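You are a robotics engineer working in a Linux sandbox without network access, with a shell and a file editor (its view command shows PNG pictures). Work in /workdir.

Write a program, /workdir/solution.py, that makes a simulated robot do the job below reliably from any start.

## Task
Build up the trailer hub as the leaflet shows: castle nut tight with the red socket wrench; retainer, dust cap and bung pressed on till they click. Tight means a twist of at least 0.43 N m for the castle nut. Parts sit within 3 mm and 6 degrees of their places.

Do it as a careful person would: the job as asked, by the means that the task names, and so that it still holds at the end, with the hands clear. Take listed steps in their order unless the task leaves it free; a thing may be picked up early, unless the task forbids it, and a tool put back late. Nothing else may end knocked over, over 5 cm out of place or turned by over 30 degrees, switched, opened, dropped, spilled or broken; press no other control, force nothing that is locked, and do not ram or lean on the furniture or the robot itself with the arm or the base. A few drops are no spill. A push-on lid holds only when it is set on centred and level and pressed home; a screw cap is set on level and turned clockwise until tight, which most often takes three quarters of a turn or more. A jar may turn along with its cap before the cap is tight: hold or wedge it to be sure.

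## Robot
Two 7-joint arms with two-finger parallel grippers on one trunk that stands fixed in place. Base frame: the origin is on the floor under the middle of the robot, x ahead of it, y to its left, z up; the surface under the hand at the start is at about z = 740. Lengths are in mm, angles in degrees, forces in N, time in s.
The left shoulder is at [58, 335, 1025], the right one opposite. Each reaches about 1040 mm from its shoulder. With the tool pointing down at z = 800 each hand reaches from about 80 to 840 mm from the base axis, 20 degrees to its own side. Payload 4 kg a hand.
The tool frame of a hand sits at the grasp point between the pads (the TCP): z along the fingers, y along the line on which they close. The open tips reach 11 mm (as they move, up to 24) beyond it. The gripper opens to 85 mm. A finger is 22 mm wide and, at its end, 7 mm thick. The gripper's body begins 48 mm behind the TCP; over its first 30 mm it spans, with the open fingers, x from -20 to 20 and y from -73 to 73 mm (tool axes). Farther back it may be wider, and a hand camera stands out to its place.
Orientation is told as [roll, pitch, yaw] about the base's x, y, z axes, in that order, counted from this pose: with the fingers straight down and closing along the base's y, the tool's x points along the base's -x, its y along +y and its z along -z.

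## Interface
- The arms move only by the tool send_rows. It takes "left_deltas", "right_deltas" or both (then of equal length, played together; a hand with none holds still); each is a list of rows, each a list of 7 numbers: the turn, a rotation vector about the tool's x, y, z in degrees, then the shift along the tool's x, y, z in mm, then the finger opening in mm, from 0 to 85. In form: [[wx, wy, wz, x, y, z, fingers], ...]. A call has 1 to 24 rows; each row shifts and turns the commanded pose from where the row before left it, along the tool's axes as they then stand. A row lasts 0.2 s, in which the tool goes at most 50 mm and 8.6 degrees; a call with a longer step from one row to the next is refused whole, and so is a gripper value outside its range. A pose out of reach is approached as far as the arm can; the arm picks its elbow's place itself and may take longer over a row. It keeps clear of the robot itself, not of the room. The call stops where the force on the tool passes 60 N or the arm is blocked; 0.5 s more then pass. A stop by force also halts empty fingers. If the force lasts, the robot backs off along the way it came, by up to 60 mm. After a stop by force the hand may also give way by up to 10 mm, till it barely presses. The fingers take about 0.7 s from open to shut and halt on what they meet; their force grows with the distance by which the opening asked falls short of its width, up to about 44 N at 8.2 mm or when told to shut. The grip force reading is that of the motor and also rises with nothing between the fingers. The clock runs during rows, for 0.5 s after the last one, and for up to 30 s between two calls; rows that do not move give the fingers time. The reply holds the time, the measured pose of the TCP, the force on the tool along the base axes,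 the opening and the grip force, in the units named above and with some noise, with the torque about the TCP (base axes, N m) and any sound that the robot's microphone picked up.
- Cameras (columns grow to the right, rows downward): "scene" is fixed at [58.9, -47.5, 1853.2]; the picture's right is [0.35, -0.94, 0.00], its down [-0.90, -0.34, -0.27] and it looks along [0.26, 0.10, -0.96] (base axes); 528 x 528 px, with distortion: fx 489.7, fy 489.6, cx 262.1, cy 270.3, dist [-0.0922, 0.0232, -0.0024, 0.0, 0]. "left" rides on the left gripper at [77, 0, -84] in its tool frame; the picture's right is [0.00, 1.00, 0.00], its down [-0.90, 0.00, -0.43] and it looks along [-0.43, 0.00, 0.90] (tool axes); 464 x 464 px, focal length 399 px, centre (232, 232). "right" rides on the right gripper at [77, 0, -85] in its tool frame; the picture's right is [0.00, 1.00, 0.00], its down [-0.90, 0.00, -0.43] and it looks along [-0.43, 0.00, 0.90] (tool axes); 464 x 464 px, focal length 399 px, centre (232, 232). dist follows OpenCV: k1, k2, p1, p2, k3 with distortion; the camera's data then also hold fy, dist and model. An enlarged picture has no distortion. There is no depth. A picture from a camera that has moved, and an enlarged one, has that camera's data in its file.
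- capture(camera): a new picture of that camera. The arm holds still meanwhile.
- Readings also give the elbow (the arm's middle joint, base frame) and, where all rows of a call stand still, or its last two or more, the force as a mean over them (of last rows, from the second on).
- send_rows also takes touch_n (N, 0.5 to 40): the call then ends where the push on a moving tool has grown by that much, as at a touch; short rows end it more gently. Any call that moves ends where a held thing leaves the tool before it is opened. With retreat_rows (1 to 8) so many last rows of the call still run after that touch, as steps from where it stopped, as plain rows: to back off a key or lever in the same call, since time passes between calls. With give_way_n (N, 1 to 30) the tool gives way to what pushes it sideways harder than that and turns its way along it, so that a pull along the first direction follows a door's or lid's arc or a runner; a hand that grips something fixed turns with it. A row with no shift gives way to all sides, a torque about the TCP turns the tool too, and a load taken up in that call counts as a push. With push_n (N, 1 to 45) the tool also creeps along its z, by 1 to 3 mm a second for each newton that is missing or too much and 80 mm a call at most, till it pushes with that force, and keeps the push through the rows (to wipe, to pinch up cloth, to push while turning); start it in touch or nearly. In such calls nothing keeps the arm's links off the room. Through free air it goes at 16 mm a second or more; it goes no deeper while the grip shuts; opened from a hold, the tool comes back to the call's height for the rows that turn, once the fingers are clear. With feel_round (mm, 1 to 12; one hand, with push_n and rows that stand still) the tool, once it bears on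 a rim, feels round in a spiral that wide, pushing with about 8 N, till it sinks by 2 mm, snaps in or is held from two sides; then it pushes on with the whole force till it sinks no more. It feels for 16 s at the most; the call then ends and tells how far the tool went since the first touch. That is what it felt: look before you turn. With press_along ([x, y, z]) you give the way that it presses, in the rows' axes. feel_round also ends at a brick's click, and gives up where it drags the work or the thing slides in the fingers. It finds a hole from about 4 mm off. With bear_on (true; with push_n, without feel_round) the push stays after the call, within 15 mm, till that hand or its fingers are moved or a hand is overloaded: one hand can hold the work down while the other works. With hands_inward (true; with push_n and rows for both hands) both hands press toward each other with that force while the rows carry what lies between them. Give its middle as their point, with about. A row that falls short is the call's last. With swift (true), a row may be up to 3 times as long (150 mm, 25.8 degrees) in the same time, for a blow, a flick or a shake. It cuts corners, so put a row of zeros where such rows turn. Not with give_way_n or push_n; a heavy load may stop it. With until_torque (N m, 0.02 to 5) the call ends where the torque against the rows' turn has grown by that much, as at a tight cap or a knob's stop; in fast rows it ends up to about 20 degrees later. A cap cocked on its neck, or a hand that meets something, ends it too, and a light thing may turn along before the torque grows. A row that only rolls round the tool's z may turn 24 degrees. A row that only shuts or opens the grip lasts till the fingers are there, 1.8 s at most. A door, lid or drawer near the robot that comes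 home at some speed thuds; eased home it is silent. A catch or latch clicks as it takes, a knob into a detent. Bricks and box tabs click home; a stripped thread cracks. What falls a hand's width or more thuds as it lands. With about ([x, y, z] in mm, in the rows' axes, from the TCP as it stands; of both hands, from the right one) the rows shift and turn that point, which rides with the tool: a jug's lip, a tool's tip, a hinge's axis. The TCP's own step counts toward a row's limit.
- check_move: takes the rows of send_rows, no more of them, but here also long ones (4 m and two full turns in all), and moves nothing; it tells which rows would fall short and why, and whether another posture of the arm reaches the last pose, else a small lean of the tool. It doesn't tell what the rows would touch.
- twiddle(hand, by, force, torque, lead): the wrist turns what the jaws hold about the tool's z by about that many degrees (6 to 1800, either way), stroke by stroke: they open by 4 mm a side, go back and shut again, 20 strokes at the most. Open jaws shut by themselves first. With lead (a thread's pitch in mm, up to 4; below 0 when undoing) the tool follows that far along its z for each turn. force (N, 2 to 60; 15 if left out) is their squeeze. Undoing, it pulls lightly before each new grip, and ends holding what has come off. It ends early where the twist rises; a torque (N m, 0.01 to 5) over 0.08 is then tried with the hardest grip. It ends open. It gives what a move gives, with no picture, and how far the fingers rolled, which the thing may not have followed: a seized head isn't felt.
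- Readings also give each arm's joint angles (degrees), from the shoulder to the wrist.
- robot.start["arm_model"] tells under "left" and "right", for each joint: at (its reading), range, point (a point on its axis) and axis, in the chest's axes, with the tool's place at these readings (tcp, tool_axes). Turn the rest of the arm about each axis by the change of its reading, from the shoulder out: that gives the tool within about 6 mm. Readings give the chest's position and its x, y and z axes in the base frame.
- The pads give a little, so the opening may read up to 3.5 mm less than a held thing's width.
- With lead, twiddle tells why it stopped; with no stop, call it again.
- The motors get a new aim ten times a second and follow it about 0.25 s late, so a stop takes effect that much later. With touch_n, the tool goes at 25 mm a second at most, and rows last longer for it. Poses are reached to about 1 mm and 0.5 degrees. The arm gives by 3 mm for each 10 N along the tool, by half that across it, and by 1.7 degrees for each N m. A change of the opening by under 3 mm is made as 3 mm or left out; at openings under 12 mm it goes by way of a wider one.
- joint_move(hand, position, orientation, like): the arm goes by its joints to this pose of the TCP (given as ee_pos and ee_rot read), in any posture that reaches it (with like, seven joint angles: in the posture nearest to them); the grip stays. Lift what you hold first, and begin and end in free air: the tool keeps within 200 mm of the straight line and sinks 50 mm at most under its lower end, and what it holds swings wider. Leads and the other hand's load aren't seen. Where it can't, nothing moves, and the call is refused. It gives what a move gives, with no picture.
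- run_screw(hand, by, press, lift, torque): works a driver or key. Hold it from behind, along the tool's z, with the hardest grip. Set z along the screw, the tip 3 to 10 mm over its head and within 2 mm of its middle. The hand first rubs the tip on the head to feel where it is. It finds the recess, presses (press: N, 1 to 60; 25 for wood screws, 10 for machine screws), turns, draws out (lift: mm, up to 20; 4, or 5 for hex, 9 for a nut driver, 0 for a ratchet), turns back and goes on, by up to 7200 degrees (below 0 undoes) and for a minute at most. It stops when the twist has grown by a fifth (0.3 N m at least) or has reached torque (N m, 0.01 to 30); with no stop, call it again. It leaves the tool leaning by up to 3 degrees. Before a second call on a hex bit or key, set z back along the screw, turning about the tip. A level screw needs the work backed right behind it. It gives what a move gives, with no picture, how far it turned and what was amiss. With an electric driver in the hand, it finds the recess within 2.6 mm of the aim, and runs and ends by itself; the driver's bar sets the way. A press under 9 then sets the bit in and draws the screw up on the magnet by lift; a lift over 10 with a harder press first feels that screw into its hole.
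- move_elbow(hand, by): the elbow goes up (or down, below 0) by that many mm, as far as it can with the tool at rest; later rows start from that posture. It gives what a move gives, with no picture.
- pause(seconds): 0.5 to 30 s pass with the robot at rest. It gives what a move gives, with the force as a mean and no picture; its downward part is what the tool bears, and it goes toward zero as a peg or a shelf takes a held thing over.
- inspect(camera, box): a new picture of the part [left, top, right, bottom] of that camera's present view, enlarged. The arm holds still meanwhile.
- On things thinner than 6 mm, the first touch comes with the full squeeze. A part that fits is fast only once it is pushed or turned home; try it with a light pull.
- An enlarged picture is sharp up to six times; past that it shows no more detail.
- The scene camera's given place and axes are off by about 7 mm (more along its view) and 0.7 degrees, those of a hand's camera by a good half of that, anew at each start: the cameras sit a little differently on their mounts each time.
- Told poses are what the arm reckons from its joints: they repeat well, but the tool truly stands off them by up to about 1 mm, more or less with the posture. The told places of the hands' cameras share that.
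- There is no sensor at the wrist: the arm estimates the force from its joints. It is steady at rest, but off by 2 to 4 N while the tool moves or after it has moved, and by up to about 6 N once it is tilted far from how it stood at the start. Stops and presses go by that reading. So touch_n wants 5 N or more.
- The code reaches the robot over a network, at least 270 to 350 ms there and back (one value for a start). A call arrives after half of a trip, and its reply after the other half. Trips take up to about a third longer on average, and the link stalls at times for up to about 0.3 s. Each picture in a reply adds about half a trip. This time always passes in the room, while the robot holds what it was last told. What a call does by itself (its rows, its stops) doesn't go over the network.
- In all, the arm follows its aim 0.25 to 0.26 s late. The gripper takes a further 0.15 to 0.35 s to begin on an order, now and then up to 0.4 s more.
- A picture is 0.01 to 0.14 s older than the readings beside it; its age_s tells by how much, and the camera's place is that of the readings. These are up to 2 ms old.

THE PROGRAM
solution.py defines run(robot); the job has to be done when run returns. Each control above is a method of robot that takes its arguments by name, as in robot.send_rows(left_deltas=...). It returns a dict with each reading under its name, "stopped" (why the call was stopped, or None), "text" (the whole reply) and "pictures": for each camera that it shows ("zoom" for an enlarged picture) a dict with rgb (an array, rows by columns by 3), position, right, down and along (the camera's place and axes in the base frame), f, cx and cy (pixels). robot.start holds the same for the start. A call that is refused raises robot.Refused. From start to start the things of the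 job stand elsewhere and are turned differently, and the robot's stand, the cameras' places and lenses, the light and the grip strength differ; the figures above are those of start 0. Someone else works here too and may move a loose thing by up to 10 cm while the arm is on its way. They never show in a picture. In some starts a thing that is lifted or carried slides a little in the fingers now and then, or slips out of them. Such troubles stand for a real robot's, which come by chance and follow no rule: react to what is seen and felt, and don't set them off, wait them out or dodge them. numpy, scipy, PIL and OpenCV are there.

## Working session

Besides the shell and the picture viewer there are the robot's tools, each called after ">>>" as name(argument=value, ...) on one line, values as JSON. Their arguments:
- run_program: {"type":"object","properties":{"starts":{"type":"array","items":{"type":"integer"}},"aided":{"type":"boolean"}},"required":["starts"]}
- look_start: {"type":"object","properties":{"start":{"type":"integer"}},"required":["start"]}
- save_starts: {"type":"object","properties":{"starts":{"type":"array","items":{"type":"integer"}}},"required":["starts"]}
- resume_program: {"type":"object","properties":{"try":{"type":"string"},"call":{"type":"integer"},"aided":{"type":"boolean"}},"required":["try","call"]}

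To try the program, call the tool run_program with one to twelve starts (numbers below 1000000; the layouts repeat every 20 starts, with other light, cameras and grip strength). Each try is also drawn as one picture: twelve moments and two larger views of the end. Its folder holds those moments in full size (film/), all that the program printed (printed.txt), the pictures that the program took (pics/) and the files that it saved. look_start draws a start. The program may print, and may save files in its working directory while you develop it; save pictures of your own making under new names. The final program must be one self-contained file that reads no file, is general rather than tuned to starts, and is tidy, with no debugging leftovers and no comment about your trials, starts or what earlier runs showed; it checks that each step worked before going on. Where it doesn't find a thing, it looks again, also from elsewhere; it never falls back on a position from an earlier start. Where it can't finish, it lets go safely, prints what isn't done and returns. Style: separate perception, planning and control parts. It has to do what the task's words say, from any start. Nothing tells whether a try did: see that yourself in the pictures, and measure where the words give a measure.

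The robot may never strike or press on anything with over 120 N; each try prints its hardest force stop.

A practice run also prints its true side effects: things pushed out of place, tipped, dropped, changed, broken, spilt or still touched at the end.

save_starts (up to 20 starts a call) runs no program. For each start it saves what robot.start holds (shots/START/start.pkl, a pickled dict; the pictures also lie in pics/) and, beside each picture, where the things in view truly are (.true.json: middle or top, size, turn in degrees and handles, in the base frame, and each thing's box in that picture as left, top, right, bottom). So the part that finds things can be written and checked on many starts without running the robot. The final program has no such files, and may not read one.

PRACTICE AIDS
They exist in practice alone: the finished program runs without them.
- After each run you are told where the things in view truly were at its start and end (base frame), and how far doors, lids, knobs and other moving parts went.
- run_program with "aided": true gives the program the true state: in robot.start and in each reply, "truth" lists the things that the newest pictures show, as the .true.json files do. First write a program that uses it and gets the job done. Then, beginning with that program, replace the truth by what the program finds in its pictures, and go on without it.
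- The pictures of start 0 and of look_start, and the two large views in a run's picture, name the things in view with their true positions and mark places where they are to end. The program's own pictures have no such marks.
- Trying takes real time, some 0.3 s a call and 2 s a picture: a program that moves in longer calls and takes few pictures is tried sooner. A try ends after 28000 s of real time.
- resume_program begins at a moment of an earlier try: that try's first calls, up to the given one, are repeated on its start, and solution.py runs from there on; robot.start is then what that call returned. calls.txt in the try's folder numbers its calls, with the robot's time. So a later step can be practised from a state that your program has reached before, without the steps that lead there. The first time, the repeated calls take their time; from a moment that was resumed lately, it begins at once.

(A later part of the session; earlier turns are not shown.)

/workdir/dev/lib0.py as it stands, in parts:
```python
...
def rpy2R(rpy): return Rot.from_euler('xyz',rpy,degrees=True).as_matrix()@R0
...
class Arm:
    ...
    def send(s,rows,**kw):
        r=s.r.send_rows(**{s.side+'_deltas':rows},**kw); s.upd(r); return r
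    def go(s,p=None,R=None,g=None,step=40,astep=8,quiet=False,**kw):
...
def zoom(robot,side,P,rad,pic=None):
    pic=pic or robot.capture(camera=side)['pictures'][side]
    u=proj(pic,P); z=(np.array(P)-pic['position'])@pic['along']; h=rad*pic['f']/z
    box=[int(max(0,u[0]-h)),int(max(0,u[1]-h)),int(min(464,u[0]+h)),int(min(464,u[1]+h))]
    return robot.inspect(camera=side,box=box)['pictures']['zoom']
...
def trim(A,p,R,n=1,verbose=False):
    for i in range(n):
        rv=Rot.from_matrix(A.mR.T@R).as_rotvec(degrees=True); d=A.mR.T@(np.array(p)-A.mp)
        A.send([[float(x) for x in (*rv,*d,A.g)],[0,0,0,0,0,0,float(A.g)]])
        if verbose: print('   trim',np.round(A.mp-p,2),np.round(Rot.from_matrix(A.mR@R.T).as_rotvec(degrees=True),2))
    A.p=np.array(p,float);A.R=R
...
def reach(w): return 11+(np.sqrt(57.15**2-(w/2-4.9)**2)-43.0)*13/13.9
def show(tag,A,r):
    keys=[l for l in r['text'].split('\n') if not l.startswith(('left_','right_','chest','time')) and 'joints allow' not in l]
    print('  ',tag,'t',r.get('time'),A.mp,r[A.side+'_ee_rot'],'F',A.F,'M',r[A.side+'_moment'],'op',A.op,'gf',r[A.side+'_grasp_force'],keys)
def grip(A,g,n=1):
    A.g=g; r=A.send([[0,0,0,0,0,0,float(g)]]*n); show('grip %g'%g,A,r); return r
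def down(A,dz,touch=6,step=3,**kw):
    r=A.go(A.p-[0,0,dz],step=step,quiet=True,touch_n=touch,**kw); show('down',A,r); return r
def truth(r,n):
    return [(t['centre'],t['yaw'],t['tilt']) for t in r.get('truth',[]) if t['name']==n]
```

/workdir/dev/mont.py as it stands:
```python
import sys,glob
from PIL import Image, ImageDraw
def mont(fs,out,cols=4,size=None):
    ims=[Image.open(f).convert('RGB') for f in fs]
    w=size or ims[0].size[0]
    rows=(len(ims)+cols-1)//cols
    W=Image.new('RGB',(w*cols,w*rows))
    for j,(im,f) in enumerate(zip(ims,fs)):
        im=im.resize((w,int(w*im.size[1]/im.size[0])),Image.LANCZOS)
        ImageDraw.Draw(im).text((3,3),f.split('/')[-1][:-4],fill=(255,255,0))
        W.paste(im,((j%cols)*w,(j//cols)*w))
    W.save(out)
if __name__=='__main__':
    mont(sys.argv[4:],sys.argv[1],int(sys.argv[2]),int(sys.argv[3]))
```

>>> run_program(starts=[4], aided=true)

```text
start 4: the program ran to its end; ended at 142 s after 95 calls; force stops 0; side effects: none; picture: runs/005_start4/film.png
truly, at the start (base frame, mm): grease seal middle [396.0, 99.0, 744.0], turned 150.0 degrees; large bearing middle [388.0, -45.0, 747.0], turned 68.0 degrees; hub casting middle [472.0, 335.0, 775.0], turned 36.0 degrees; small bearing middle [485.0, 169.0, 747.0], turned 5.0 degrees; spindle washer middle [420.0, -140.0, 760.0], turned -90.0 degrees; castle nut middle [371.0, -218.0, 747.0], turned 163.0 degrees; nut retainer middle [573.0, -216.0, 746.0], turned 108.0 degrees; dust cap middle [481.0, -246.0, 759.0], turned -21.0 degrees; rubber bung middle [573.0, -145.0, 747.0], turned 88.0 degrees; red socket wrench middle [537.0, -368.0, 779.0], turned -104.0 degrees
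truly, at the end (base frame, mm): hub casting middle [530.0, -1.0, 838.0], turned 91.0 degrees; small bearing middle [530.0, -1.0, 862.0], turned 52.0 degrees; spindle washer middle [420.0, -140.0, 760.0], turned -90.0 degrees; castle nut middle [371.0, -218.0, 747.0], turned 163.0 degrees; nut retainer middle [573.0, -216.0, 746.0], turned 108.0 degrees; dust cap middle [481.0, -246.0, 759.0], turned -21.0 degrees; rubber bung middle [573.0, -145.0, 747.0], turned 88.0 degrees; red socket wrench middle [537.0, -368.0, 779.0], turned -104.0 degrees
 q [-22.2, 20.9, -28.8, 98.4, 10.9, 63.3, 134.7] []
left go [529.7  -0.4 970. ] -> [530.5  -0.4 970.5] [-0.3, 0.0, 90.1] F [ 0.6  0.8 -5.8] op 56.4 stop None q [27.1, 40.6, -16.5, 63.0, 11.1, 77.6, 47.8] []
left go [529.7  -0.4 950. ] -> [530.   -0.1 950.6] [-0.2, 0.2, 90.0] F [ 0.1  0.5 -5.2] op 56.4 stop None q [26.8, 41.3, -16.5, 65.5, 11.2, 74.4, 47.6] []
   trim [0.4  0.25 0.3 ] [-0.2 -0.1  0. ]
   down t 107.5 [530.5  -0.6 869. ] [0.3, -0.4, 90.0] F [ 0.   1.5 -4.5] M [-0.27, 0.12, 0.07] op 56.4 gf 50.0 ["stopped in row 19 (left hand): the force on the tool changed by as much as was asked; the commanded pose now lies on the row's line, as far along as the tool got"]
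   grip 66 t 109.7 [529.7  -0.3 869.5] [0.1, -0.2, 90.0] F [-0.4  1.8  0.3] M [-0.2, -0.01, -0.01] op 66.0 gf 0.1 []
AFTER hub casting [([530.0, 0.0, 839.0], 91.0, 0)]
small bearing [([485.0, 169.0, 747.0], 5.0, 0)]
left go [484.8 168.4 769.5] -> [483.9 168.2 769.6] [-0.4, -0.1, 44.9] F [0.9 0.7 0.3] op 58.9 stop None q [6.3, 43.9, -21.8, 104.5, 25.7, 36.2, 91.5] []
   trim [ 0.2  -0.35  0.24] [-0.14  0.14 -0.1 ]
   grip 0 t 121.5 [484.9 168.1 769.7] [0.0, 0.2, 44.9] F [0.5 1.4 1.6] M [-0.45, 0.09, 0.12] op 38.8 gf 49.3 []
left go [484.8 168.4 794.5] -> [484.4 168.4 794.4] [0.0, 0.2, 45.0] F [ 2.2  1.4 -0.6] op 38.8 stop None q [4.9, 41.6, -23.9, 103.0, 24.1, 40.5, 93.1] []
[([485.0, 169.0, 772.0], 5.0, 0)]
left go [529.7  -0.4 930. ] -> [530.3  -0.5 929.7] [-0.1, -0.1, 90.0] F [ 0.   2.8 -0.6] op 38.8 stop None q [27.2, 42.4, -15.8, 67.3, 11.3, 71.7, 47.4] []
left go [529.7  -0.4 910. ] -> [530.2   0.1 908.9] [0.0, -0.2, 89.9] F [0.3 0.8 0.3] op 38.8 stop None q [27.1, 43.5, -15.7, 69.2, 11.7, 68.9, 47.2] []
   trim [ 0.2  -0.05  0.7 ] [-0.4 -0.   0.4]
   down t 132.6 [530.3  -0.9 896. ] [0.0, 0.4, 90.4] F [1.1 1.7 1.2] M [-0.27, 0.24, -0.06] op 38.8 gf 49.2 ["stopped in row 7 (left hand): the force on the tool changed by as much as was asked; the commanded pose now lies on the row's line, as far along as the tool got"]
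left go [530.3  -0.9 897.5] -> [530.5  -0.9 898.3] [0.0, 0.4, 90.4] F [ 1.6  0.6 -0.2] op 38.8 stop None q [26.8, 44.0, -15.7, 70.3, 11.5, 66.9, 46.8] []
   grip 46 t 135.6 [530.5  -0.9 898.1] [0.0, 0.4, 90.4] F [1.6 0.6 0.5] M [-0.08, 0.35, -0.17] op 46.5 gf 0.0 []
AFTER small bearing [([530.0, -1.0, 862.0], 52.0, 0)]
left go [ 400.  350. 1050.] -> [ 401.6  349.9 1051.8] [0.1, -0.1, 44.9] F [1.2 1.2 1.3] op 85.2 stop None q [-23.7, 6.3, -22.8, 99.3, 2.7, 74.8, 135.5] []
```

```bash
cd /workdir; grep -v ' go ' runs/005_start4/printed.txt | cut -c1-170; python3 dev/mont.py pics/m.png 5 400 $(ls runs/005_start4/pics/*.png | sed -n '4,30p')
```

```text
   grip 85 t 6.0 [369.6 210.6 770.1] [-0.1, -0.1, 44.9] F [0.1 0.8 1.5] M [-0.28, 0.13, 0.04] op 85.2 gf 0.0 []
   down t 11.0 [370.8 210.5 750.9] [-0.1, -0.1, 44.9] F [0.4 0.1 0.8] M [-0.11, 0.33, 0.0] op 85.2 gf 0.1 ["stopped in row 21 (left hand): the force on the tool changed b
   grip 49 t 13.6 [368.8 209.9 769.9] [-0.1, -0.1, 44.9] F [0.4 1.4 0.6] M [-0.24, 0.06, -0.14] op 49.3 gf 0.0 []
   down t 17.0 [369.8 209.6 761.1] [-0.1, 0.0, 44.9] F [1.2 0.9 1. ] M [-0.19, 0.28, -0.02] op 49.3 gf 0.0 ["stopped in row 13 (left hand): the force on the tool changed 
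   grip 24 t 19.6 [369.2 210.  770.1] [-0.1, 0.0, 44.9] F [ 0.9 -0.1  0.2] M [-0.01, 0.16, -0.08] op 24.5 gf 0.1 []
   down t 22.2 [369.7 210.2 763.9] [-0.1, 0.0, 44.9] F [1.4 1.1 2.1] M [-0.16, 0.28, 0.12] op 24.5 gf 0.4 ["stopped in row 9 (left hand): the force on the tool changed by
   grip 0 t 24.8 [370.  210.1 769.5] [-0.1, 0.0, 44.9] F [0.4 1.5 0.1] M [-0.12, 0.01, -0.17] op 0.0 gf 36.1 []
   down t 27.6 [370.1 210.4 763.8] [-0.1, 0.0, 44.9] F [0.  1.3 0.6] M [0.07, 0.03, 0.07] op 0.0 gf 36.0 ["stopped in row 9 (left hand): the force on the tool changed by 
grease seal [([396.0, 99.0, 744.0], 150.0, 0)]
   trim [-0.2  -0.1  -0.29] [-0.    0.14  0.1 ]
   grip 0 t 38.1 [395.7  98.7 764.2] [0.1, 0.0, 45.1] F [-0.2  2.9  2.9] M [-0.5, 0.11, -0.04] op 24.8 gf 49.8 []
[([396.0, 99.0, 767.0], 147.0, 0)]
   trim [0.4  0.05 0.8 ] [0.07 0.07 0.1 ]
   down t 51.2 [530.7  -0.4 834.8] [-0.1, 0.0, 45.1] F [1.2 0.2 1.5] M [-0.1, 0.3, 0.02] op 48.4 gf 50.1 ["stopped in row 13 (left hand): the force on the tool changed by
   grip 56 t 54.2 [529.8  -0.1 836.7] [-0.1, 0.0, 45.1] F [-0.1  1.3  0. ] M [-0.31, 0.13, -0.11] op 56.4 gf 0.1 []
AFTER grease seal [([530.0, 0.0, 795.0], 146.0, 0)]
large bearing [([388.0, -45.0, 747.0], 68.0, 0)]
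   trim [-0.2   0.05 -0.43] [-0.07 -0.07  0.1 ]
   grip 0 t 65.6 [387.6 -45.5 763.3] [-0.1, 0.0, 44.7] F [0.1 1.5 2.1] M [-0.35, 0.01, 0.05] op 42.8 gf 49.5 []
[([388.0, -45.0, 773.0], 68.0, 0)]
   trim [-0.4  -0.45  1.5 ] [-0.07 -0.07  0.2 ]
   down t 78.3 [529.7  -0.4 838.6] [-0.1, 0.0, 45.2] F [ 1.6  0.2 -0.1] M [-0.26, 0.15, -0.15] op 42.8 gf 49.7 []
   grip 50 t 80.2 [529.6  -0.5 838.6] [0.2, -0.4, 45.2] F [0.4 1.3 0.5] M [-0.32, 0.11, -0.13] op 49.9 gf 0.1 []
AFTER large bearing [([530.0, 0.0, 823.0], 69.0, 0)]
hub casting [([472.0, 335.0, 775.0], 36.0, 0)]
   trim [ 0.6  -0.3   0.63] [-0.19 -0.26 -0.1 ]
   grip 0 t 92.6 [472.2 334.7 805.1] [-0.3, -0.1, 35.3] F [0.6 0.1 1.2] M [0.01, 0.12, -0.09] op 56.4 gf 49.6 []
[([473.0, 335.0, 799.0], 36.0, 0)]
   trim [0.4  0.25 0.3 ] [-0.2 -0.1  0. ]
   down t 107.5 [530.5  -0.6 869. ] [0.3, -0.4, 90.0] F [ 0.   1.5 -4.5] M [-0.27, 0.12, 0.07] op 56.4 gf 50.0 ["stopped in row 19 (left hand): the force on the tool chan
   grip 66 t 109.7 [529.7  -0.3 869.5] [0.1, -0.2, 90.0] F [-0.4  1.8  0.3] M [-0.2, -0.01, -0.01] op 66.0 gf 0.1 []
AFTER hub casting [([530.0, 0.0, 839.0], 91.0, 0)]
small bearing [([485.0, 169.0, 747.0], 5.0, 0)]
   trim [ 0.2  -0.35  0.24] [-0.14  0.14 -0.1 ]
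   grip 0 t 121.5 [484.9 168.1 769.7] [0.0, 0.2, 44.9] F [0.5 1.4 1.6] M [-0.45, 0.09, 0.12] op 38.8 gf 49.3 []
[([485.0, 169.0, 772.0], 5.0, 0)]
   trim [ 0.2  -0.05  0.7 ] [-0.4 -0.   0.4]
   down t 132.6 [530.3  -0.9 896. ] [0.0, 0.4, 90.4] F [1.1 1.7 1.2] M [-0.27, 0.24, -0.06] op 38.8 gf 49.2 ["stopped in row 7 (left hand): the force on the tool changed 
   grip 46 t 135.6 [530.5  -0.9 898.1] [0.0, 0.4, 90.4] F [1.6 0.6 0.5] M [-0.08, 0.35, -0.17] op 46.5 gf 0.0 []
AFTER small bearing [([530.0, -1.0, 862.0], 52.0, 0)]
```

View /workdir/pics/m.png

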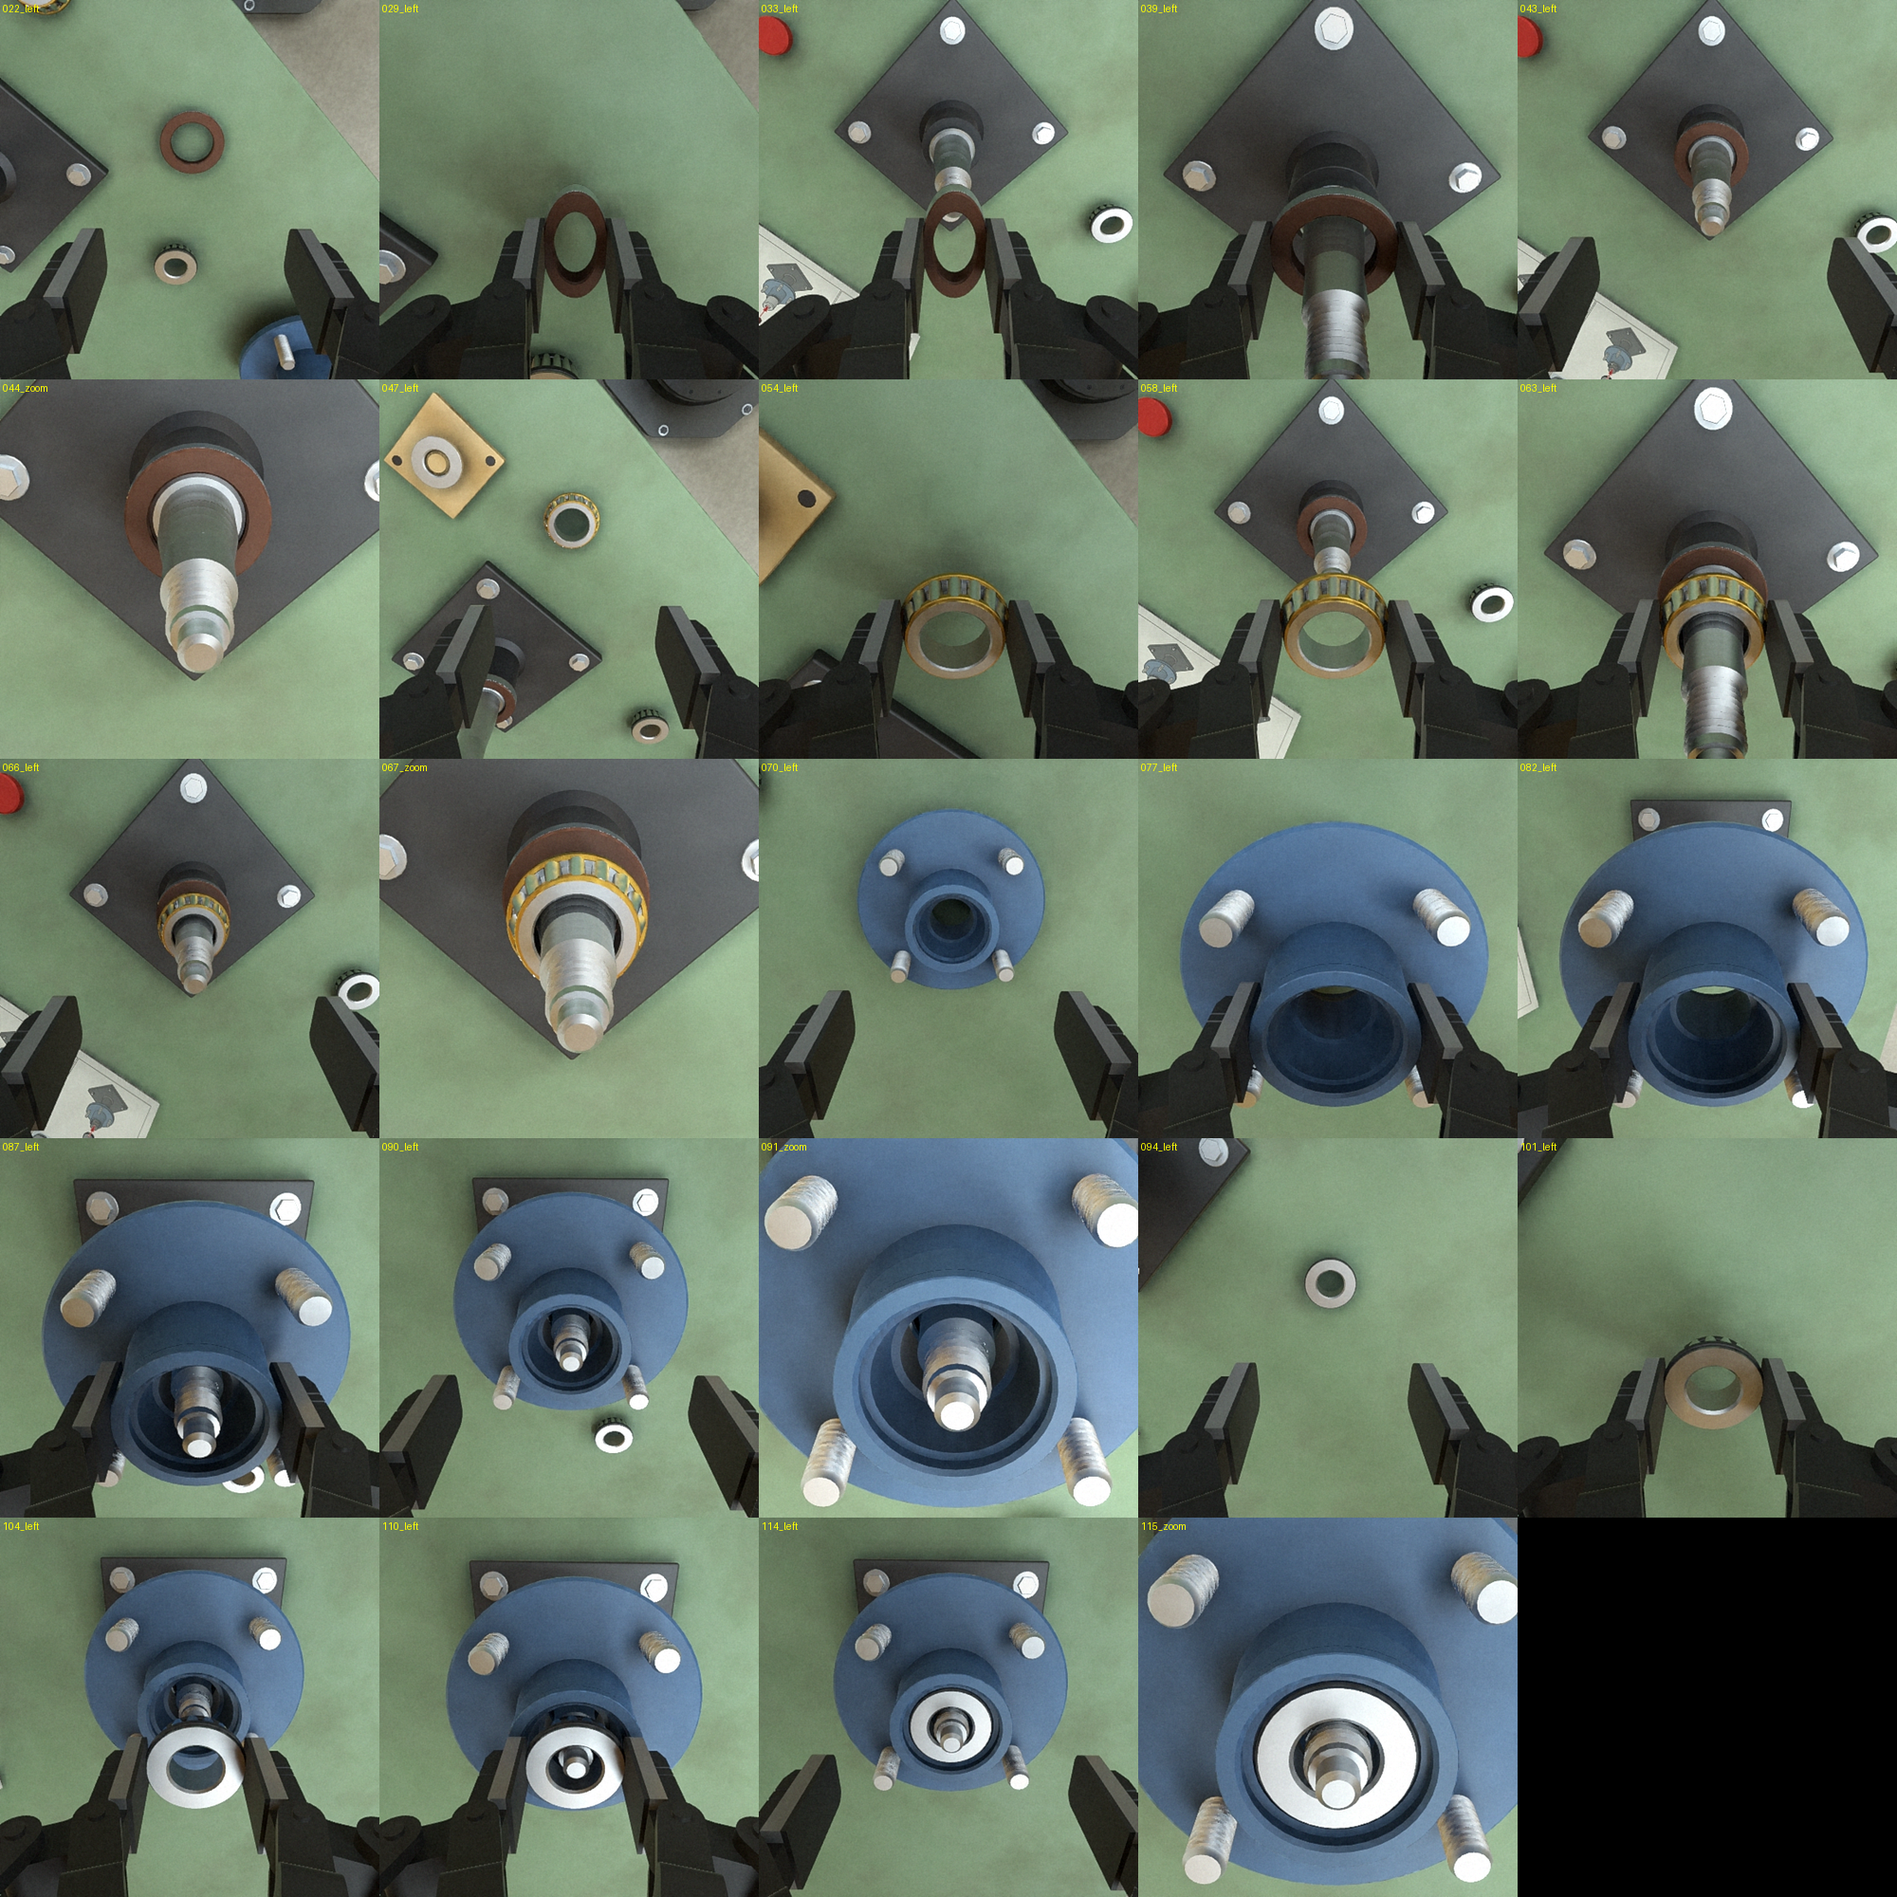

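```bash
cd /workdir; sed -n '48,80p' runs/005_start4/calls.txt | tr '\n' ';'; cat dev/lib0.py > solution.py; cat >> solution.py <<'EOF'
def run(robot):
    A=Arm(robot,'left'); A.g=0
    S=np.array([529.7,-0.35,0])
    print(A.mp,A.op)
    for t in (10,15,20,30,38):
        down(A,20,t,1); r=robot.capture(camera='left'); print(truth(r,'hub casting'),truth(r,'large bearing'))
EOF
```

```text
48 74.3 s send_rows;49 78.3 s send_rows;50 78.6 s capture;51 80.2 s send_rows;52 82.3 s send_rows;53 82.6 s capture;54 83.1 s inspect;55 86.0 s send_rows;56 86.4 s capture;57 87.8 s send_rows;58 89.2 s send_rows;59 90.4 s send_rows;60 92.6 s send_rows;61 94.1 s send_rows;62 94.5 s capture;63 96.1 s send_rows;64 97.2 s send_rows;65 99.8 s send_rows;66 100.2 s capture;67 101.6 s send_rows;68 102.9 s send_rows;69 107.5 s send_rows;70 107.8 s capture;71 109.7 s send_rows;72 111.3 s send_rows;73 111.6 s capture;74 112.1 s inspect;75 114.3 s send_rows;76 114.7 s capture;77 116.5 s send_rows;78 117.9 s send_rows;79 119.2 s send_rows;80 121.5 s send_rows;
```

>>> resume_program(try="005_start4", call=69, aided=true)

```text
start 4: the program ran to its end; ended at 129 s after 10 calls; force stops 0; side effects: axle body is still touched; picture: runs/006_start4/film.png
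truly, at the start (base frame, mm): grease seal middle [396.0, 99.0, 744.0], turned 150.0 degrees; large bearing middle [388.0, -45.0, 747.0], turned 68.0 degrees; hub casting middle [472.0, 335.0, 775.0], turned 36.0 degrees; small bearing middle [485.0, 169.0, 747.0], turned 5.0 degrees; spindle washer middle [420.0, -140.0, 760.0], turned -90.0 degrees; castle nut middle [371.0, -218.0, 747.0], turned 163.0 degrees; nut retainer middle [573.0, -216.0, 746.0], turned 108.0 degrees; dust cap middle [481.0, -246.0, 759.0], turned -21.0 degrees; rubber bung middle [573.0, -145.0, 747.0], turned 88.0 degrees; red socket wrench middle [537.0, -368.0, 779.0], turned -104.0 degrees
truly, at the end (base frame, mm): hub casting middle [530.0, -1.0, 826.0], turned 91.0 degrees; small bearing middle [485.0, 169.0, 747.0], turned 5.0 degrees; spindle washer middle [420.0, -140.0, 760.0], turned -90.0 degrees; castle nut middle [371.0, -218.0, 747.0], turned 163.0 degrees; nut retainer middle [573.0, -216.0, 746.0], turned 108.0 degrees; dust cap middle [481.0, -246.0, 759.0], turned -21.0 degrees; rubber bung middle [573.0, -145.0, 747.0], turned 88.0 degrees; trailer hub leaflet middle [823.0, -62.0, 873.0], turned -90.0 degrees; red socket wrench middle [537.0, -368.0, 779.0], turned -104.0 degrees
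[530.4  -0.7 869.2] 56.4
   down t 109.8 [530.2  -0.8 869.1] [0.1, -0.3, 90.0] F [ 1.5 -0.1 -3.9] M [-0.14, 0.02, -0.01] op 56.4 gf 49.4 ["stopped in row 7 (left hand): the force on the tool changed by as much as was asked; the commanded pose now lies on the row's line, as far along as the tool got"]
[([530.0, 0.0, 839.0], 91.0, 0)] [([530.0, -1.0, 819.0], 69.0, 0)]
   down t 113.5 [530.3  -0.8 868.2] [0.1, -0.3, 90.0] F [ 0.9 -0.2 -4.5] M [-0.15, -0.11, -0.02] op 56.4 gf 49.4 ["stopped in row 11 (left hand): the force on the tool changed by as much as was asked; the commanded pose now lies on the row's line, as far along as the tool got"]
[([530.0, 0.0, 838.0], 91.0, 0)] [([530.0, -1.0, 818.0], 69.0, 0)]
   down t 117.3 [530.4  -1.2 867.5] [0.1, -0.3, 90.0] F [ 0.8  0.6 -2.2] M [-0.28, 0.0, -0.01] op 56.4 gf 49.3 ["stopped in row 13 (left hand): the force on the tool changed by as much as was asked; the commanded pose now lies on the row's line, as far along as the tool got"]
[([530.0, -1.0, 837.0], 91.0, 1)] [([530.0, -1.0, 818.0], 69.0, 1)]
   down t 122.7 [530.2  -0.9 861.6] [-0.1, 0.0, 90.0] F [-1.7  0.8 18.2] M [-0.05, 0.3, -0.04] op 56.4 gf 49.8 []
[([530.0, 0.0, 831.0], 91.0, 1)] [([530.0, 0.0, 812.0], 69.0, 1)]
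   down t 128.1 [530.6  -2.  850.2] [-0.3, 0.2, 90.0] F [-5.2  4.9 32.9] M [-0.13, 0.54, -0.03] op 57.4 gf 50.0 []
[([530.0, -1.0, 826.0], 91.0, 1)] [([530.0, 0.0, 806.0], 69.0, 1)]
```

```bash
cd /workdir; cat dev/lib0.py > solution.py; cat >> solution.py <<'EOF'
def run(robot):
    A=Arm(robot,'left'); A.g=0
    S=np.array([529.7,-0.35,0]); R=rpy2R([0,0,45])
    def tr(tag):
        r=robot.capture(camera='left'); print(tag,truth(r,'large bearing'),truth(r,'grease seal')); return r
    for z in (870,850,847,844,841,839,837,836):
        A.go([S[0],S[1],z],R,step=4,quiet=True); r=A.send([[0,0,0,0,0,0,0.]]*3); show('at',A,r)
    tr('low')
    A.go([S[0],S[1],855],R,step=4,quiet=True)
    grip(A,50); tr('dropped')
    robot.pause(seconds=3); r=tr('later')
    zoom(robot,'left',[S[0],S[1],815],35,r['pictures']['left'])
EOF
```

```text
(no output)
```

>>> resume_program(try="005_start4", call=48, aided=true)

```text
start 4: the program ran to its end; ended at 106 s after 23 calls; force stops 0; side effects: none; picture: runs/007_start4/film.png
truly, at the start (base frame, mm): grease seal middle [396.0, 99.0, 744.0], turned 150.0 degrees; large bearing middle [388.0, -45.0, 747.0], turned 68.0 degrees; hub casting middle [472.0, 335.0, 775.0], turned 36.0 degrees; small bearing middle [485.0, 169.0, 747.0], turned 5.0 degrees; spindle washer middle [420.0, -140.0, 760.0], turned -90.0 degrees; castle nut middle [371.0, -218.0, 747.0], turned 163.0 degrees; nut retainer middle [573.0, -216.0, 746.0], turned 108.0 degrees; dust cap middle [481.0, -246.0, 759.0], turned -21.0 degrees; rubber bung middle [573.0, -145.0, 747.0], turned 88.0 degrees; red socket wrench middle [537.0, -368.0, 779.0], turned -104.0 degrees
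truly, at the end (base frame, mm): grease seal middle [530.0, 0.0, 795.0], turned 146.0 degrees; large bearing middle [530.0, 0.0, 816.0], turned 69.0 degrees; hub casting middle [472.0, 335.0, 775.0], turned 36.0 degrees; small bearing middle [485.0, 169.0, 747.0], turned 5.0 degrees; spindle washer middle [420.0, -140.0, 760.0], turned -90.0 degrees; castle nut middle [371.0, -218.0, 747.0], turned 163.0 degrees; nut retainer middle [573.0, -216.0, 746.0], turned 108.0 degrees; dust cap middle [481.0, -246.0, 759.0], turned -21.0 degrees; rubber bung middle [573.0, -145.0, 747.0], turned 88.0 degrees; trailer hub leaflet middle [823.0, -62.0, 873.0], turned -90.0 degrees; red socket wrench middle [537.0, -368.0, 779.0], turned -104.0 degrees
   at t 78.1 [530.1   0.1 868.9] [-0.1, 0.0, 45.2] F [0.4 0.9 0.3] M [-0.04, 0.1, 0.09] op 42.8 gf 49.5 []
   at t 81.4 [529.8   0.1 849.4] [-0.1, 0.0, 45.2] F [1.9 1.9 0.2] M [-0.32, 0.28, 0.02] op 42.8 gf 49.7 []
   at t 84.0 [530.2  -0.1 845.8] [-0.1, 0.0, 45.2] F [-0.2  1.3  0.1] M [-0.22, -0.06, -0.02] op 42.8 gf 49.9 []
   at t 86.5 [529.9  -0.1 843.4] [-0.1, 0.0, 45.2] F [0.4 1.9 0.3] M [-0.3, 0.02, 0.02] op 42.8 gf 49.3 []
   at t 88.9 [530.1   0.1 840. ] [-0.1, 0.0, 45.2] F [2.4 0.7 0.4] M [-0.14, 0.38, 0.08] op 42.8 gf 49.3 []
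   at t 91.5 [530.    0.  838.3] [-0.1, 0.0, 45.2] F [1.2 0.6 0. ] M [-0.16, 0.22, 0.04] op 42.8 gf 49.2 []
   at t 93.9 [530.    0.  838.3] [-0.1, 0.0, 45.2] F [0.1 1.4 3.8] M [-0.13, 0.26, 0.05] op 42.8 gf 49.4 []
   at t 96.5 [530.   -0.1 838.2] [-0.2, 0.0, 45.2] F [-0.3  1.7  5.2] M [-0.11, 0.26, 0.05] op 42.8 gf 49.3 []
low [([530.0, 0.0, 823.0], 69.0, 0)] [([530.0, 0.0, 795.0], 146.0, 0)]
   grip 50 t 100.5 [530.2  -0.4 854.1] [0.4, -0.1, 45.2] F [ 0.8  1.6 -1.4] M [-0.48, 0.07, -0.23] op 49.9 gf 0.1 []
dropped [([530.0, 0.0, 816.0], 69.0, 1)] [([530.0, 0.0, 795.0], 146.0, 0)]
later [([530.0, 0.0, 816.0], 69.0, 1)] [([530.0, 0.0, 795.0], 146.0, 0)]
```

```bash
cd /workdir; cat >> dev/lib0.py <<'EOF'
def push(A,n,rows=6,**kw):
    r=A.send([[0,0,0,0,0,0,float(A.g)]]*rows,push_n=n,**kw); A.p=A.mp.copy(); show('push %g'%n,A,r); return r
def creep(A,dz,step=1.5,fmax=45,tag=None):
    z0=A.p[2]
    while A.p[2]>z0-dz:
        r=A.send([[0,0,0,0,0,float(step),float(A.g)]]); A.p=A.p-[0,0,step]; show('creep cmd %.1f'%A.p[2],A,r)
        if r['stopped'] or A.F[2]>fmax: break
    return r
EOF
cat dev/lib0.py > solution.py; cat >> solution.py <<'EOF'
def run(robot):
    A=Arm(robot,'left'); A.g=50
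    S=np.array([529.7,-0.35,0]); R=rpy2R([0,0,45])
    def tr(*ns):
        r=robot.capture(camera='left'); print([(n,truth(r,n)) for n in ns]); return r
    A.go([S[0],S[1],862],R,quiet=True); grip(A,27); A.go([S[0],S[1],855],R,quiet=True,step=4)
    creep(A,36,2.5,48); tr('large bearing')
    A.go([S[0],S[1],915],step=10,quiet=True); grip(A,85); tr('large bearing','grease seal')
    def pick(n,xy,w,ztip,R=R,close=0):
        A.go([*xy,900],R,g=min(85,w+20),quiet=True)
        z=ztip+reach(w)
        A.go([*xy,z+20],quiet=True); A.go([*xy,z],step=8); trim(A,[*xy,z],R,1,True)
        grip(A,close)
        A.go([*xy,z+25],step=10)
        A.go([*xy,930],quiet=True)
        return z
    def look(n):
        A.go([S[0],S[1],915],quiet=True,step=15); grip(A,85)
        r=tr(n)
        zoom(robot,A.side,[S[0],S[1],860],35,r['pictures'][A.side])
    z=pick('hub casting',[472,334.4],56,785,rpy2R([0,0,35.4]))
    A.go([472,334.4,970]); A.go([S[0],S[1],970],rpy2R([0,0,90])); A.go([S[0],S[1],950],step=10); trim(A,[S[0],S[1],950],A.R,1,True)
    down(A,110,8,5); tr('hub casting'); creep(A,8,2,20); tr('hub casting'); A.go(A.mp,quiet=True); grip(A,66); look('hub casting')
    z=pick('small bearing',[484.8,168.35],39,748)
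    A.go([S[0],S[1],930],rpy2R([0,0,90])); A.go([S[0],S[1],910],step=10); trim(A,[S[0],S[1],910],A.R,1,True)
    down(A,50,6,4); tr('small bearing'); A.go(A.p+[0,0,1]); grip(A,46); look('small bearing')
    grip(A,19); A.go([S[0],S[1],895],quiet=True,step=5); creep(A,36,2.5,40); look('small bearing')
    A.go([400,350,1050],rpy2R([0,0,45]))
EOF
```

```text
(no output)
```

>>> resume_program(try="005_start4", call=51, aided=true)

```text
start 4: the program ran to its end; ended at 197 s after 86 calls; force stops 0; side effects: none; picture: runs/008_start4/film.png
truly, at the start (base frame, mm): grease seal middle [396.0, 99.0, 744.0], turned 150.0 degrees; large bearing middle [388.0, -45.0, 747.0], turned 68.0 degrees; hub casting middle [472.0, 335.0, 775.0], turned 36.0 degrees; small bearing middle [485.0, 169.0, 747.0], turned 5.0 degrees; spindle washer middle [420.0, -140.0, 760.0], turned -90.0 degrees; castle nut middle [371.0, -218.0, 747.0], turned 163.0 degrees; nut retainer middle [573.0, -216.0, 746.0], turned 108.0 degrees; dust cap middle [481.0, -246.0, 759.0], turned -21.0 degrees; rubber bung middle [573.0, -145.0, 747.0], turned 88.0 degrees; red socket wrench middle [537.0, -368.0, 779.0], turned -104.0 degrees
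truly, at the end (base frame, mm): hub casting middle [530.0, 0.0, 826.0], turned 91.0 degrees; small bearing middle [530.0, 0.0, 850.0], turned 51.0 degrees; spindle washer middle [420.0, -140.0, 760.0], turned -90.0 degrees; castle nut middle [371.0, -218.0, 747.0], turned 163.0 degrees; nut retainer middle [573.0, -216.0, 746.0], turned 108.0 degrees; dust cap middle [481.0, -246.0, 759.0], turned -21.0 degrees; rubber bung middle [573.0, -145.0, 747.0], turned 88.0 degrees; red socket wrench middle [537.0, -368.0, 779.0], turned -104.0 degrees
.2 1.3 0.8] M [-0.21, 0.1, -0.16] op 46.5 gf 0.0 []
   grip 85 t 168.1 [530.1  -0.  914.7] [0.0, 0.3, 90.2] F [0.5 1.  0.5] M [-0.1, 0.21, -0.27] op 85.2 gf 0.1 []
[('small bearing', [([530.0, 0.0, 856.0], 51.0, 0)])]
   grip 19 t 171.0 [530.1  -0.  914.7] [0.0, 0.3, 90.2] F [0.6 1.  0.5] M [-0.1, 0.22, -0.28] op 19.2 gf 0.2 []
   creep cmd 892.5 t 173.7 [529.4  -0.1 892.1] [0.0, 0.3, 90.2] F [ 1.3 -0.2  1.9] M [-0.11, 0.25, 0.0] op 19.2 gf 0.1 []
   creep cmd 890.0 t 174.7 [529.4  -0.2 890.1] [0.0, 0.3, 90.2] F [0.8 1.3 0.9] M [-0.3, 0.17, 0.04] op 19.2 gf 0.1 []
   creep cmd 887.5 t 175.8 [529.6  -0.3 887.6] [0.0, 0.3, 90.2] F [0.7 1.9 1.8] M [-0.43, 0.15, 0.12] op 19.2 gf 0.4 []
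   creep cmd 885.0 t 176.9 [529.6  -0.3 887.6] [-0.1, 0.3, 90.2] F [-0.4  2.9  6.1] M [-0.4, 0.19, 0.11] op 19.2 gf 0.4 []
   creep cmd 882.5 t 177.9 [529.7  -0.6 886.9] [-0.1, 0.3, 90.2] F [0.1 3.7 8.2] M [-0.53, 0.32, 0.1] op 19.2 gf 0.3 []
   creep cmd 880.0 t 179.0 [529.7  -0.7 886.7] [-0.2, 0.3, 90.2] F [-1.   4.4 12.4] M [-0.46, 0.39, 0.12] op 19.2 gf 0.9 []
   creep cmd 877.5 t 180.0 [529.5  -0.7 885.7] [-0.2, 0.3, 90.2] F [-2.6  4.7 14.3] M [-0.37, 0.28, 0.09] op 19.2 gf 1.4 []
   creep cmd 875.0 t 181.1 [529.5  -0.8 885.1] [-0.2, 0.4, 90.2] F [-3.   4.1 16.6] M [-0.28, 0.42, 0.12] op 19.5 gf 1.8 []
   creep cmd 872.5 t 182.1 [529.6  -0.8 885.1] [-0.2, 0.4, 90.2] F [-4.1  5.1 21.2] M [-0.24, 0.5, 0.11] op 19.5 gf 2.5 []
   creep cmd 870.0 t 183.2 [529.6  -0.8 885.1] [-0.2, 0.4, 90.2] F [-4.9  5.8 24.3] M [-0.23, 0.54, 0.11] op 20.1 gf 3.2 []
   creep cmd 867.5 t 184.2 [529.6  -0.9 885. ] [-0.2, 0.4, 90.1] F [-5.8  7.7 27.7] M [-0.19, 0.55, 0.1] op 20.1 gf 4.1 []
   creep cmd 865.0 t 185.8 [530.   -1.  884.6] [-0.2, 0.4, 90.1] F [-6.4  8.2 30.6] M [-0.12, 0.55, 0.03] op 17.7 gf 6.7 []
   creep cmd 862.5 t 186.8 [530.   -0.8 884.3] [-0.2, 0.5, 90.1] F [-6.2  7.5 33.5] M [-0.09, 0.58, 0.04] op 17.7 gf 6.2 []
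   creep cmd 860.0 t 187.9 [530.1  -0.9 881.8] [-0.1, 0.5, 90.1] F [-8.4  8.8 34.8] M [-0.25, 0.51, -0.04] op 17.7 gf 6.6 []
   creep cmd 857.5 t 188.9 [530.1  -0.9 881.6] [-0.2, 0.5, 90.1] F [-7.9  8.7 38.2] M [-0.17, 0.53, -0.05] op 17.7 gf 6.7 []
   grip 85 t 192.3 [529.6  -0.9 894. ] [-0.1, 0.3, 90.1] F [1.1 0.2 0.7] M [-0.01, 0.26, -0.04] op 85.2 gf 0.1 []
[('small bearing', [([530.0, 0.0, 850.0], 51.0, 0)])]
left go [ 400.  350. 1050.] -> [ 400.4  350.2 1050.9] [-0.3, 0.1, 44.8] F [ 2.1 -0.6 -0.4] op 85.2 stop None q [-29.7, 6.6, -28.8, 99.6, 3.0, 74.5, 135.5] []
```

```bash
cd /workdir; d=$(ls -d runs/* | tail -1); echo $d; grep -v ' go ' $d/printed.txt | cut -c1-170; tail -1 $d/calls.txt;  python3 dev/mont.py pics/m.png 4 464 $(ls $d/pics/*.png | tail -12)
```

```text
runs/008_start4
   grip 27 t 82.9 [529.7  -0.3 862.3] [0.0, 0.2, 44.7] F [ 1.4  0.5 -0.1] M [-0.18, 0.12, -0.15] op 26.7 gf 0.0 []
   creep cmd 852.5 t 85.2 [529.8  -0.4 853.8] [0.0, 0.2, 44.7] F [0.3 1.8 3.8] M [-0.31, 0.23, 0.01] op 26.7 gf 0.4 []
   creep cmd 850.0 t 86.2 [530.2  -0.3 853.4] [-0.1, 0.1, 44.7] F [-0.1  2.6  6.6] M [-0.32, 0.27, -0.01] op 26.7 gf 0.1 []
   creep cmd 847.5 t 87.4 [530.6  -0.7 851.9] [-0.2, 0.1, 44.7] F [0.1 1.3 9.3] M [-0.23, 0.29, 0.0] op 26.7 gf 0.4 []
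   creep cmd 845.0 t 88.4 [530.6  -0.7 851.9] [-0.2, 0.1, 44.7] F [-0.7  2.  12.4] M [-0.23, 0.31, 0.01] op 26.7 gf 0.9 []
   creep cmd 842.5 t 89.5 [530.7  -0.5 851. ] [-0.2, 0.1, 44.8] F [-1.5  4.3 14.5] M [-0.28, 0.29, -0.03] op 27.3 gf 1.8 []
   creep cmd 840.0 t 90.6 [530.5  -0.8 849.7] [-0.2, 0.0, 44.7] F [-2.5  3.2 16.1] M [0.05, 0.27, -0.02] op 27.3 gf 3.1 []
   creep cmd 837.5 t 91.6 [530.5  -0.8 849.6] [-0.2, 0.0, 44.7] F [-3.3  2.8 19.2] M [0.07, 0.31, -0.01] op 27.6 gf 3.1 []
   creep cmd 835.0 t 92.7 [530.6  -0.8 848. ] [-0.2, 0.0, 44.7] F [-2.7  4.5 20.4] M [0.01, 0.46, -0.01] op 27.6 gf 3.6 []
   creep cmd 832.5 t 93.8 [530.8  -0.6 847.5] [-0.2, 0.0, 44.8] F [-4.1  4.3 24.1] M [0.29, 0.37, 0.03] op 27.9 gf 5.3 []
   creep cmd 830.0 t 94.8 [530.8  -0.8 846.3] [-0.2, 0.0, 44.7] F [-4.9  4.3 26.6] M [0.23, 0.37, 0.04] op 27.9 gf 5.5 []
   creep cmd 827.5 t 96.4 [531.2  -0.8 843.1] [-0.1, 0.2, 44.7] F [-4.7  5.9 24.5] M [-0.1, 0.25, -0.03] op 25.7 gf 8.3 []
   creep cmd 825.0 t 97.5 [531.2  -0.8 843. ] [-0.1, 0.2, 44.7] F [-6.3  7.  28.7] M [-0.07, 0.29, -0.03] op 25.7 gf 8.2 []
   creep cmd 822.5 t 98.5 [531.2  -0.8 843. ] [-0.1, 0.1, 44.7] F [-7.1  7.8 31.9] M [-0.06, 0.32, -0.04] op 25.7 gf 8.0 []
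   creep cmd 820.0 t 99.5 [531.2  -0.8 843. ] [-0.1, 0.1, 44.7] F [-8.5  8.8 36.6] M [-0.01, 0.36, -0.03] op 25.7 gf 8.5 []
   creep cmd 817.5 t 100.6 [531.2  -0.8 842.8] [-0.1, 0.1, 44.8] F [-9.2  9.5 39.3] M [0.01, 0.4, -0.02] op 26.0 gf 8.7 []
[('large bearing', [([530.0, 0.0, 811.0], 69.0, 0)])]
   grip 85 t 104.5 [530.   -0.1 860. ] [0.1, 0.3, 44.8] F [ 2.1  1.5 -0.6] M [-0.19, 0.32, -0.15] op 85.2 gf 0.1 []
[('large bearing', [([530.0, 0.0, 810.0], 69.0, 0)]), ('grease seal', [([530.0, 0.0, 795.0], 146.0, 0)])]
   trim [ 0.    0.1  -0.27] [ 0.   0.  -0.1]
   grip 0 t 113.8 [472.2 334.6 805.4] [0.1, -0.1, 35.3] F [1.  1.8 0.5] M [-0.45, 0.12, -0.07] op 56.4 gf 49.2 []
   trim [-0.9  -0.15  0.4 ] [-0.1 -0.1  0.1]
   down t 129.6 [529.5  -0.4 860.3] [-0.2, 0.1, 90.1] F [ 0.4  1.4 -3.7] M [-0.18, 0.19, 0.15] op 56.4 gf 49.3 ["stopped in row 21 (left hand): the force on the tool chan
[('hub casting', [([530.0, 0.0, 830.0], 91.0, 0)])]
   creep cmd 858.3 t 131.2 [529.6  -0.4 860.3] [-0.1, 0.1, 90.2] F [ 2.8  1.6 -1.2] M [-0.21, 0.21, 0.18] op 56.4 gf 49.1 []
   creep cmd 856.3 t 132.2 [529.6  -0.4 860.3] [-0.1, 0.1, 90.2] F [2.5 2.5 4.3] M [-0.15, 0.19, 0.16] op 56.4 gf 49.0 []
   creep cmd 854.3 t 133.3 [529.6  -0.5 860.3] [-0.1, 0.1, 90.2] F [2.1 3.  7.4] M [-0.18, 0.23, 0.13] op 56.4 gf 49.3 []
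   creep cmd 852.3 t 134.3 [529.6  -0.5 860.2] [0.0, 0.1, 90.2] F [1.5 3.4 9.8] M [-0.16, 0.27, 0.18] op 56.4 gf 49.2 []
[('hub casting', [([530.0, 0.0, 830.0], 91.0, 0)])]
   grip 66 t 137.7 [529.6  -0.5 860.3] [-0.1, 0.1, 90.2] F [0.4 2.  0.4] M [-0.27, 0.26, 0.15] op 66.0 gf 0.1 []
   grip 85 t 140.9 [529.8  -0.2 914.8] [-0.1, 0.1, 90.2] F [0.9 1.4 0. ] M [-0.1, 0.15, -0.08] op 84.9 gf 0.1 []
[('hub casting', [([530.0, 0.0, 830.0], 91.0, 0)])]
   trim [-0.6   0.25 -0.56] [-0.   -0.14 -0.  ]
   grip 0 t 149.8 [484.3 168.6 770. ] [-0.1, -0.1, 45.0] F [1.3 0.9 0.5] M [-0.16, 0.33, -0.04] op 38.8 gf 50.3 []
   trim [ 0.3   0.55 -0.5 ] [-0.3 -0.   0.2]
   down t 162.4 [530.1  -0.3 887.4] [0.0, 0.3, 90.2] F [1.  1.2 1.4] M [-0.15, 0.13, -0.14] op 38.8 gf 49.6 ["stopped in row 9 (left hand): the force on the tool changed 
[('small bearing', [([530.0, 0.0, 865.0], 50.0, 0)])]
   grip 46 t 165.4 [530.2  -0.1 888.4] [0.0, 0.3, 90.2] F [1.2 1.3 0.8] M [-0.21, 0.1, -0.16] op 46.5 gf 0.0 []
   grip 85 t 168.1 [530.1  -0.  914.7] [0.0, 0.3, 90.2] F [0.5 1.  0.5] M [-0.1, 0.21, -0.27] op 85.2 gf 0.1 []
[('small bearing', [([530.0, 0.0, 856.0], 51.0, 0)])]
   grip 19 t 171.0 [530.1  -0.  914.7] [0.0, 0.3, 90.2] F [0.6 1.  0.5] M [-0.1, 0.22, -0.28] op 19.2 gf 0.2 []
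   creep cmd 892.5 t 173.7 [529.4  -0.1 892.1] [0.0, 0.3, 90.2] F [ 1.3 -0.2  1.9] M [-0.11, 0.25, 0.0] op 19.2 gf 0.1 []
   creep cmd 890.0 t 174.7 [529.4  -0.2 890.1] [0.0, 0.3, 90.2] F [0.8 1.3 0.9] M [-0.3, 0.17, 0.04] op 19.2 gf 0.1 []
   creep cmd 887.5 t 175.8 [529.6  -0.3 887.6] [0.0, 0.3, 90.2] F [0.7 1.9 1.8] M [-0.43, 0.15, 0.12] op 19.2 gf 0.4 []
   creep cmd 885.0 t 176.9 [529.6  -0.3 887.6] [-0.1, 0.3, 90.2] F [-0.4  2.9  6.1] M [-0.4, 0.19, 0.11] op 19.2 gf 0.4 []
   creep cmd 882.5 t 177.9 [529.7  -0.6 886.9] [-0.1, 0.3, 90.2] F [0.1 3.7 8.2] M [-0.53, 0.32, 0.1] op 19.2 gf 0.3 []
   creep cmd 880.0 t 179.0 [529.7  -0.7 886.7] [-0.2, 0.3, 90.2] F [-1.   4.4 12.4] M [-0.46, 0.39, 0.12] op 19.2 gf 0.9 []
   creep cmd 877.5 t 180.0 [529.5  -0.7 885.7] [-0.2, 0.3, 90.2] F [-2.6  4.7 14.3] M [-0.37, 0.28, 0.09] op 19.2 gf 1.4 []
   creep cmd 875.0 t 181.1 [529.5  -0.8 885.1] [-0.2, 0.4, 90.2] F [-3.   4.1 16.6] M [-0.28, 0.42, 0.12] op 19.5 gf 1.8 []
   creep cmd 872.5 t 182.1 [529.6  -0.8 885.1] [-0.2, 0.4, 90.2] F [-4.1  5.1 21.2] M [-0.24, 0.5, 0.11] op 19.5 gf 2.5 []
   creep cmd 870.0 t 183.2 [529.6  -0.8 885.1] [-0.2, 0.4, 90.2] F [-4.9  5.8 24.3] M [-0.23, 0.54, 0.11] op 20.1 gf 3.2 []
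   creep cmd 867.5 t 184.2 [529.6  -0.9 885. ] [-0.2, 0.4, 90.1] F [-5.8  7.7 27.7] M [-0.19, 0.55, 0.1] op 20.1 gf 4.1 []
   creep cmd 865.0 t 185.8 [530.   -1.  884.6] [-0.2, 0.4, 90.1] F [-6.4  8.2 30.6] M [-0.12, 0.55, 0.03] op 17.7 gf 6.7 []
   creep cmd 862.5 t 186.8 [530.   -0.8 884.3] [-0.2, 0.5, 90.1] F [-6.2  7.5 33.5] M [-0.09, 0.58, 0.04] op 17.7 gf 6.2 []
   creep cmd 860.0 t 187.9 [530.1  -0.9 881.8] [-0.1, 0.5, 90.1] F [-8.4  8.8 34.8] M [-0.25, 0.51, -0.04] op 17.7 gf 6.6 []
   creep cmd 857.5 t 188.9 [530.1  -0.9 881.6] [-0.2, 0.5, 90.1] F [-7.9  8.7 38.2] M [-0.17, 0.53, -0.05] op 17.7 gf 6.7 []
   grip 85 t 192.3 [529.6  -0.9 894. ] [-0.1, 0.3, 90.1] F [1.1 0.2 0.7] M [-0.01, 0.26, -0.04] op 85.2 gf 0.1 []
[('small bearing', [([530.0, 0.0, 850.0], 51.0, 0)])]
137 196.4 s send_rows
```

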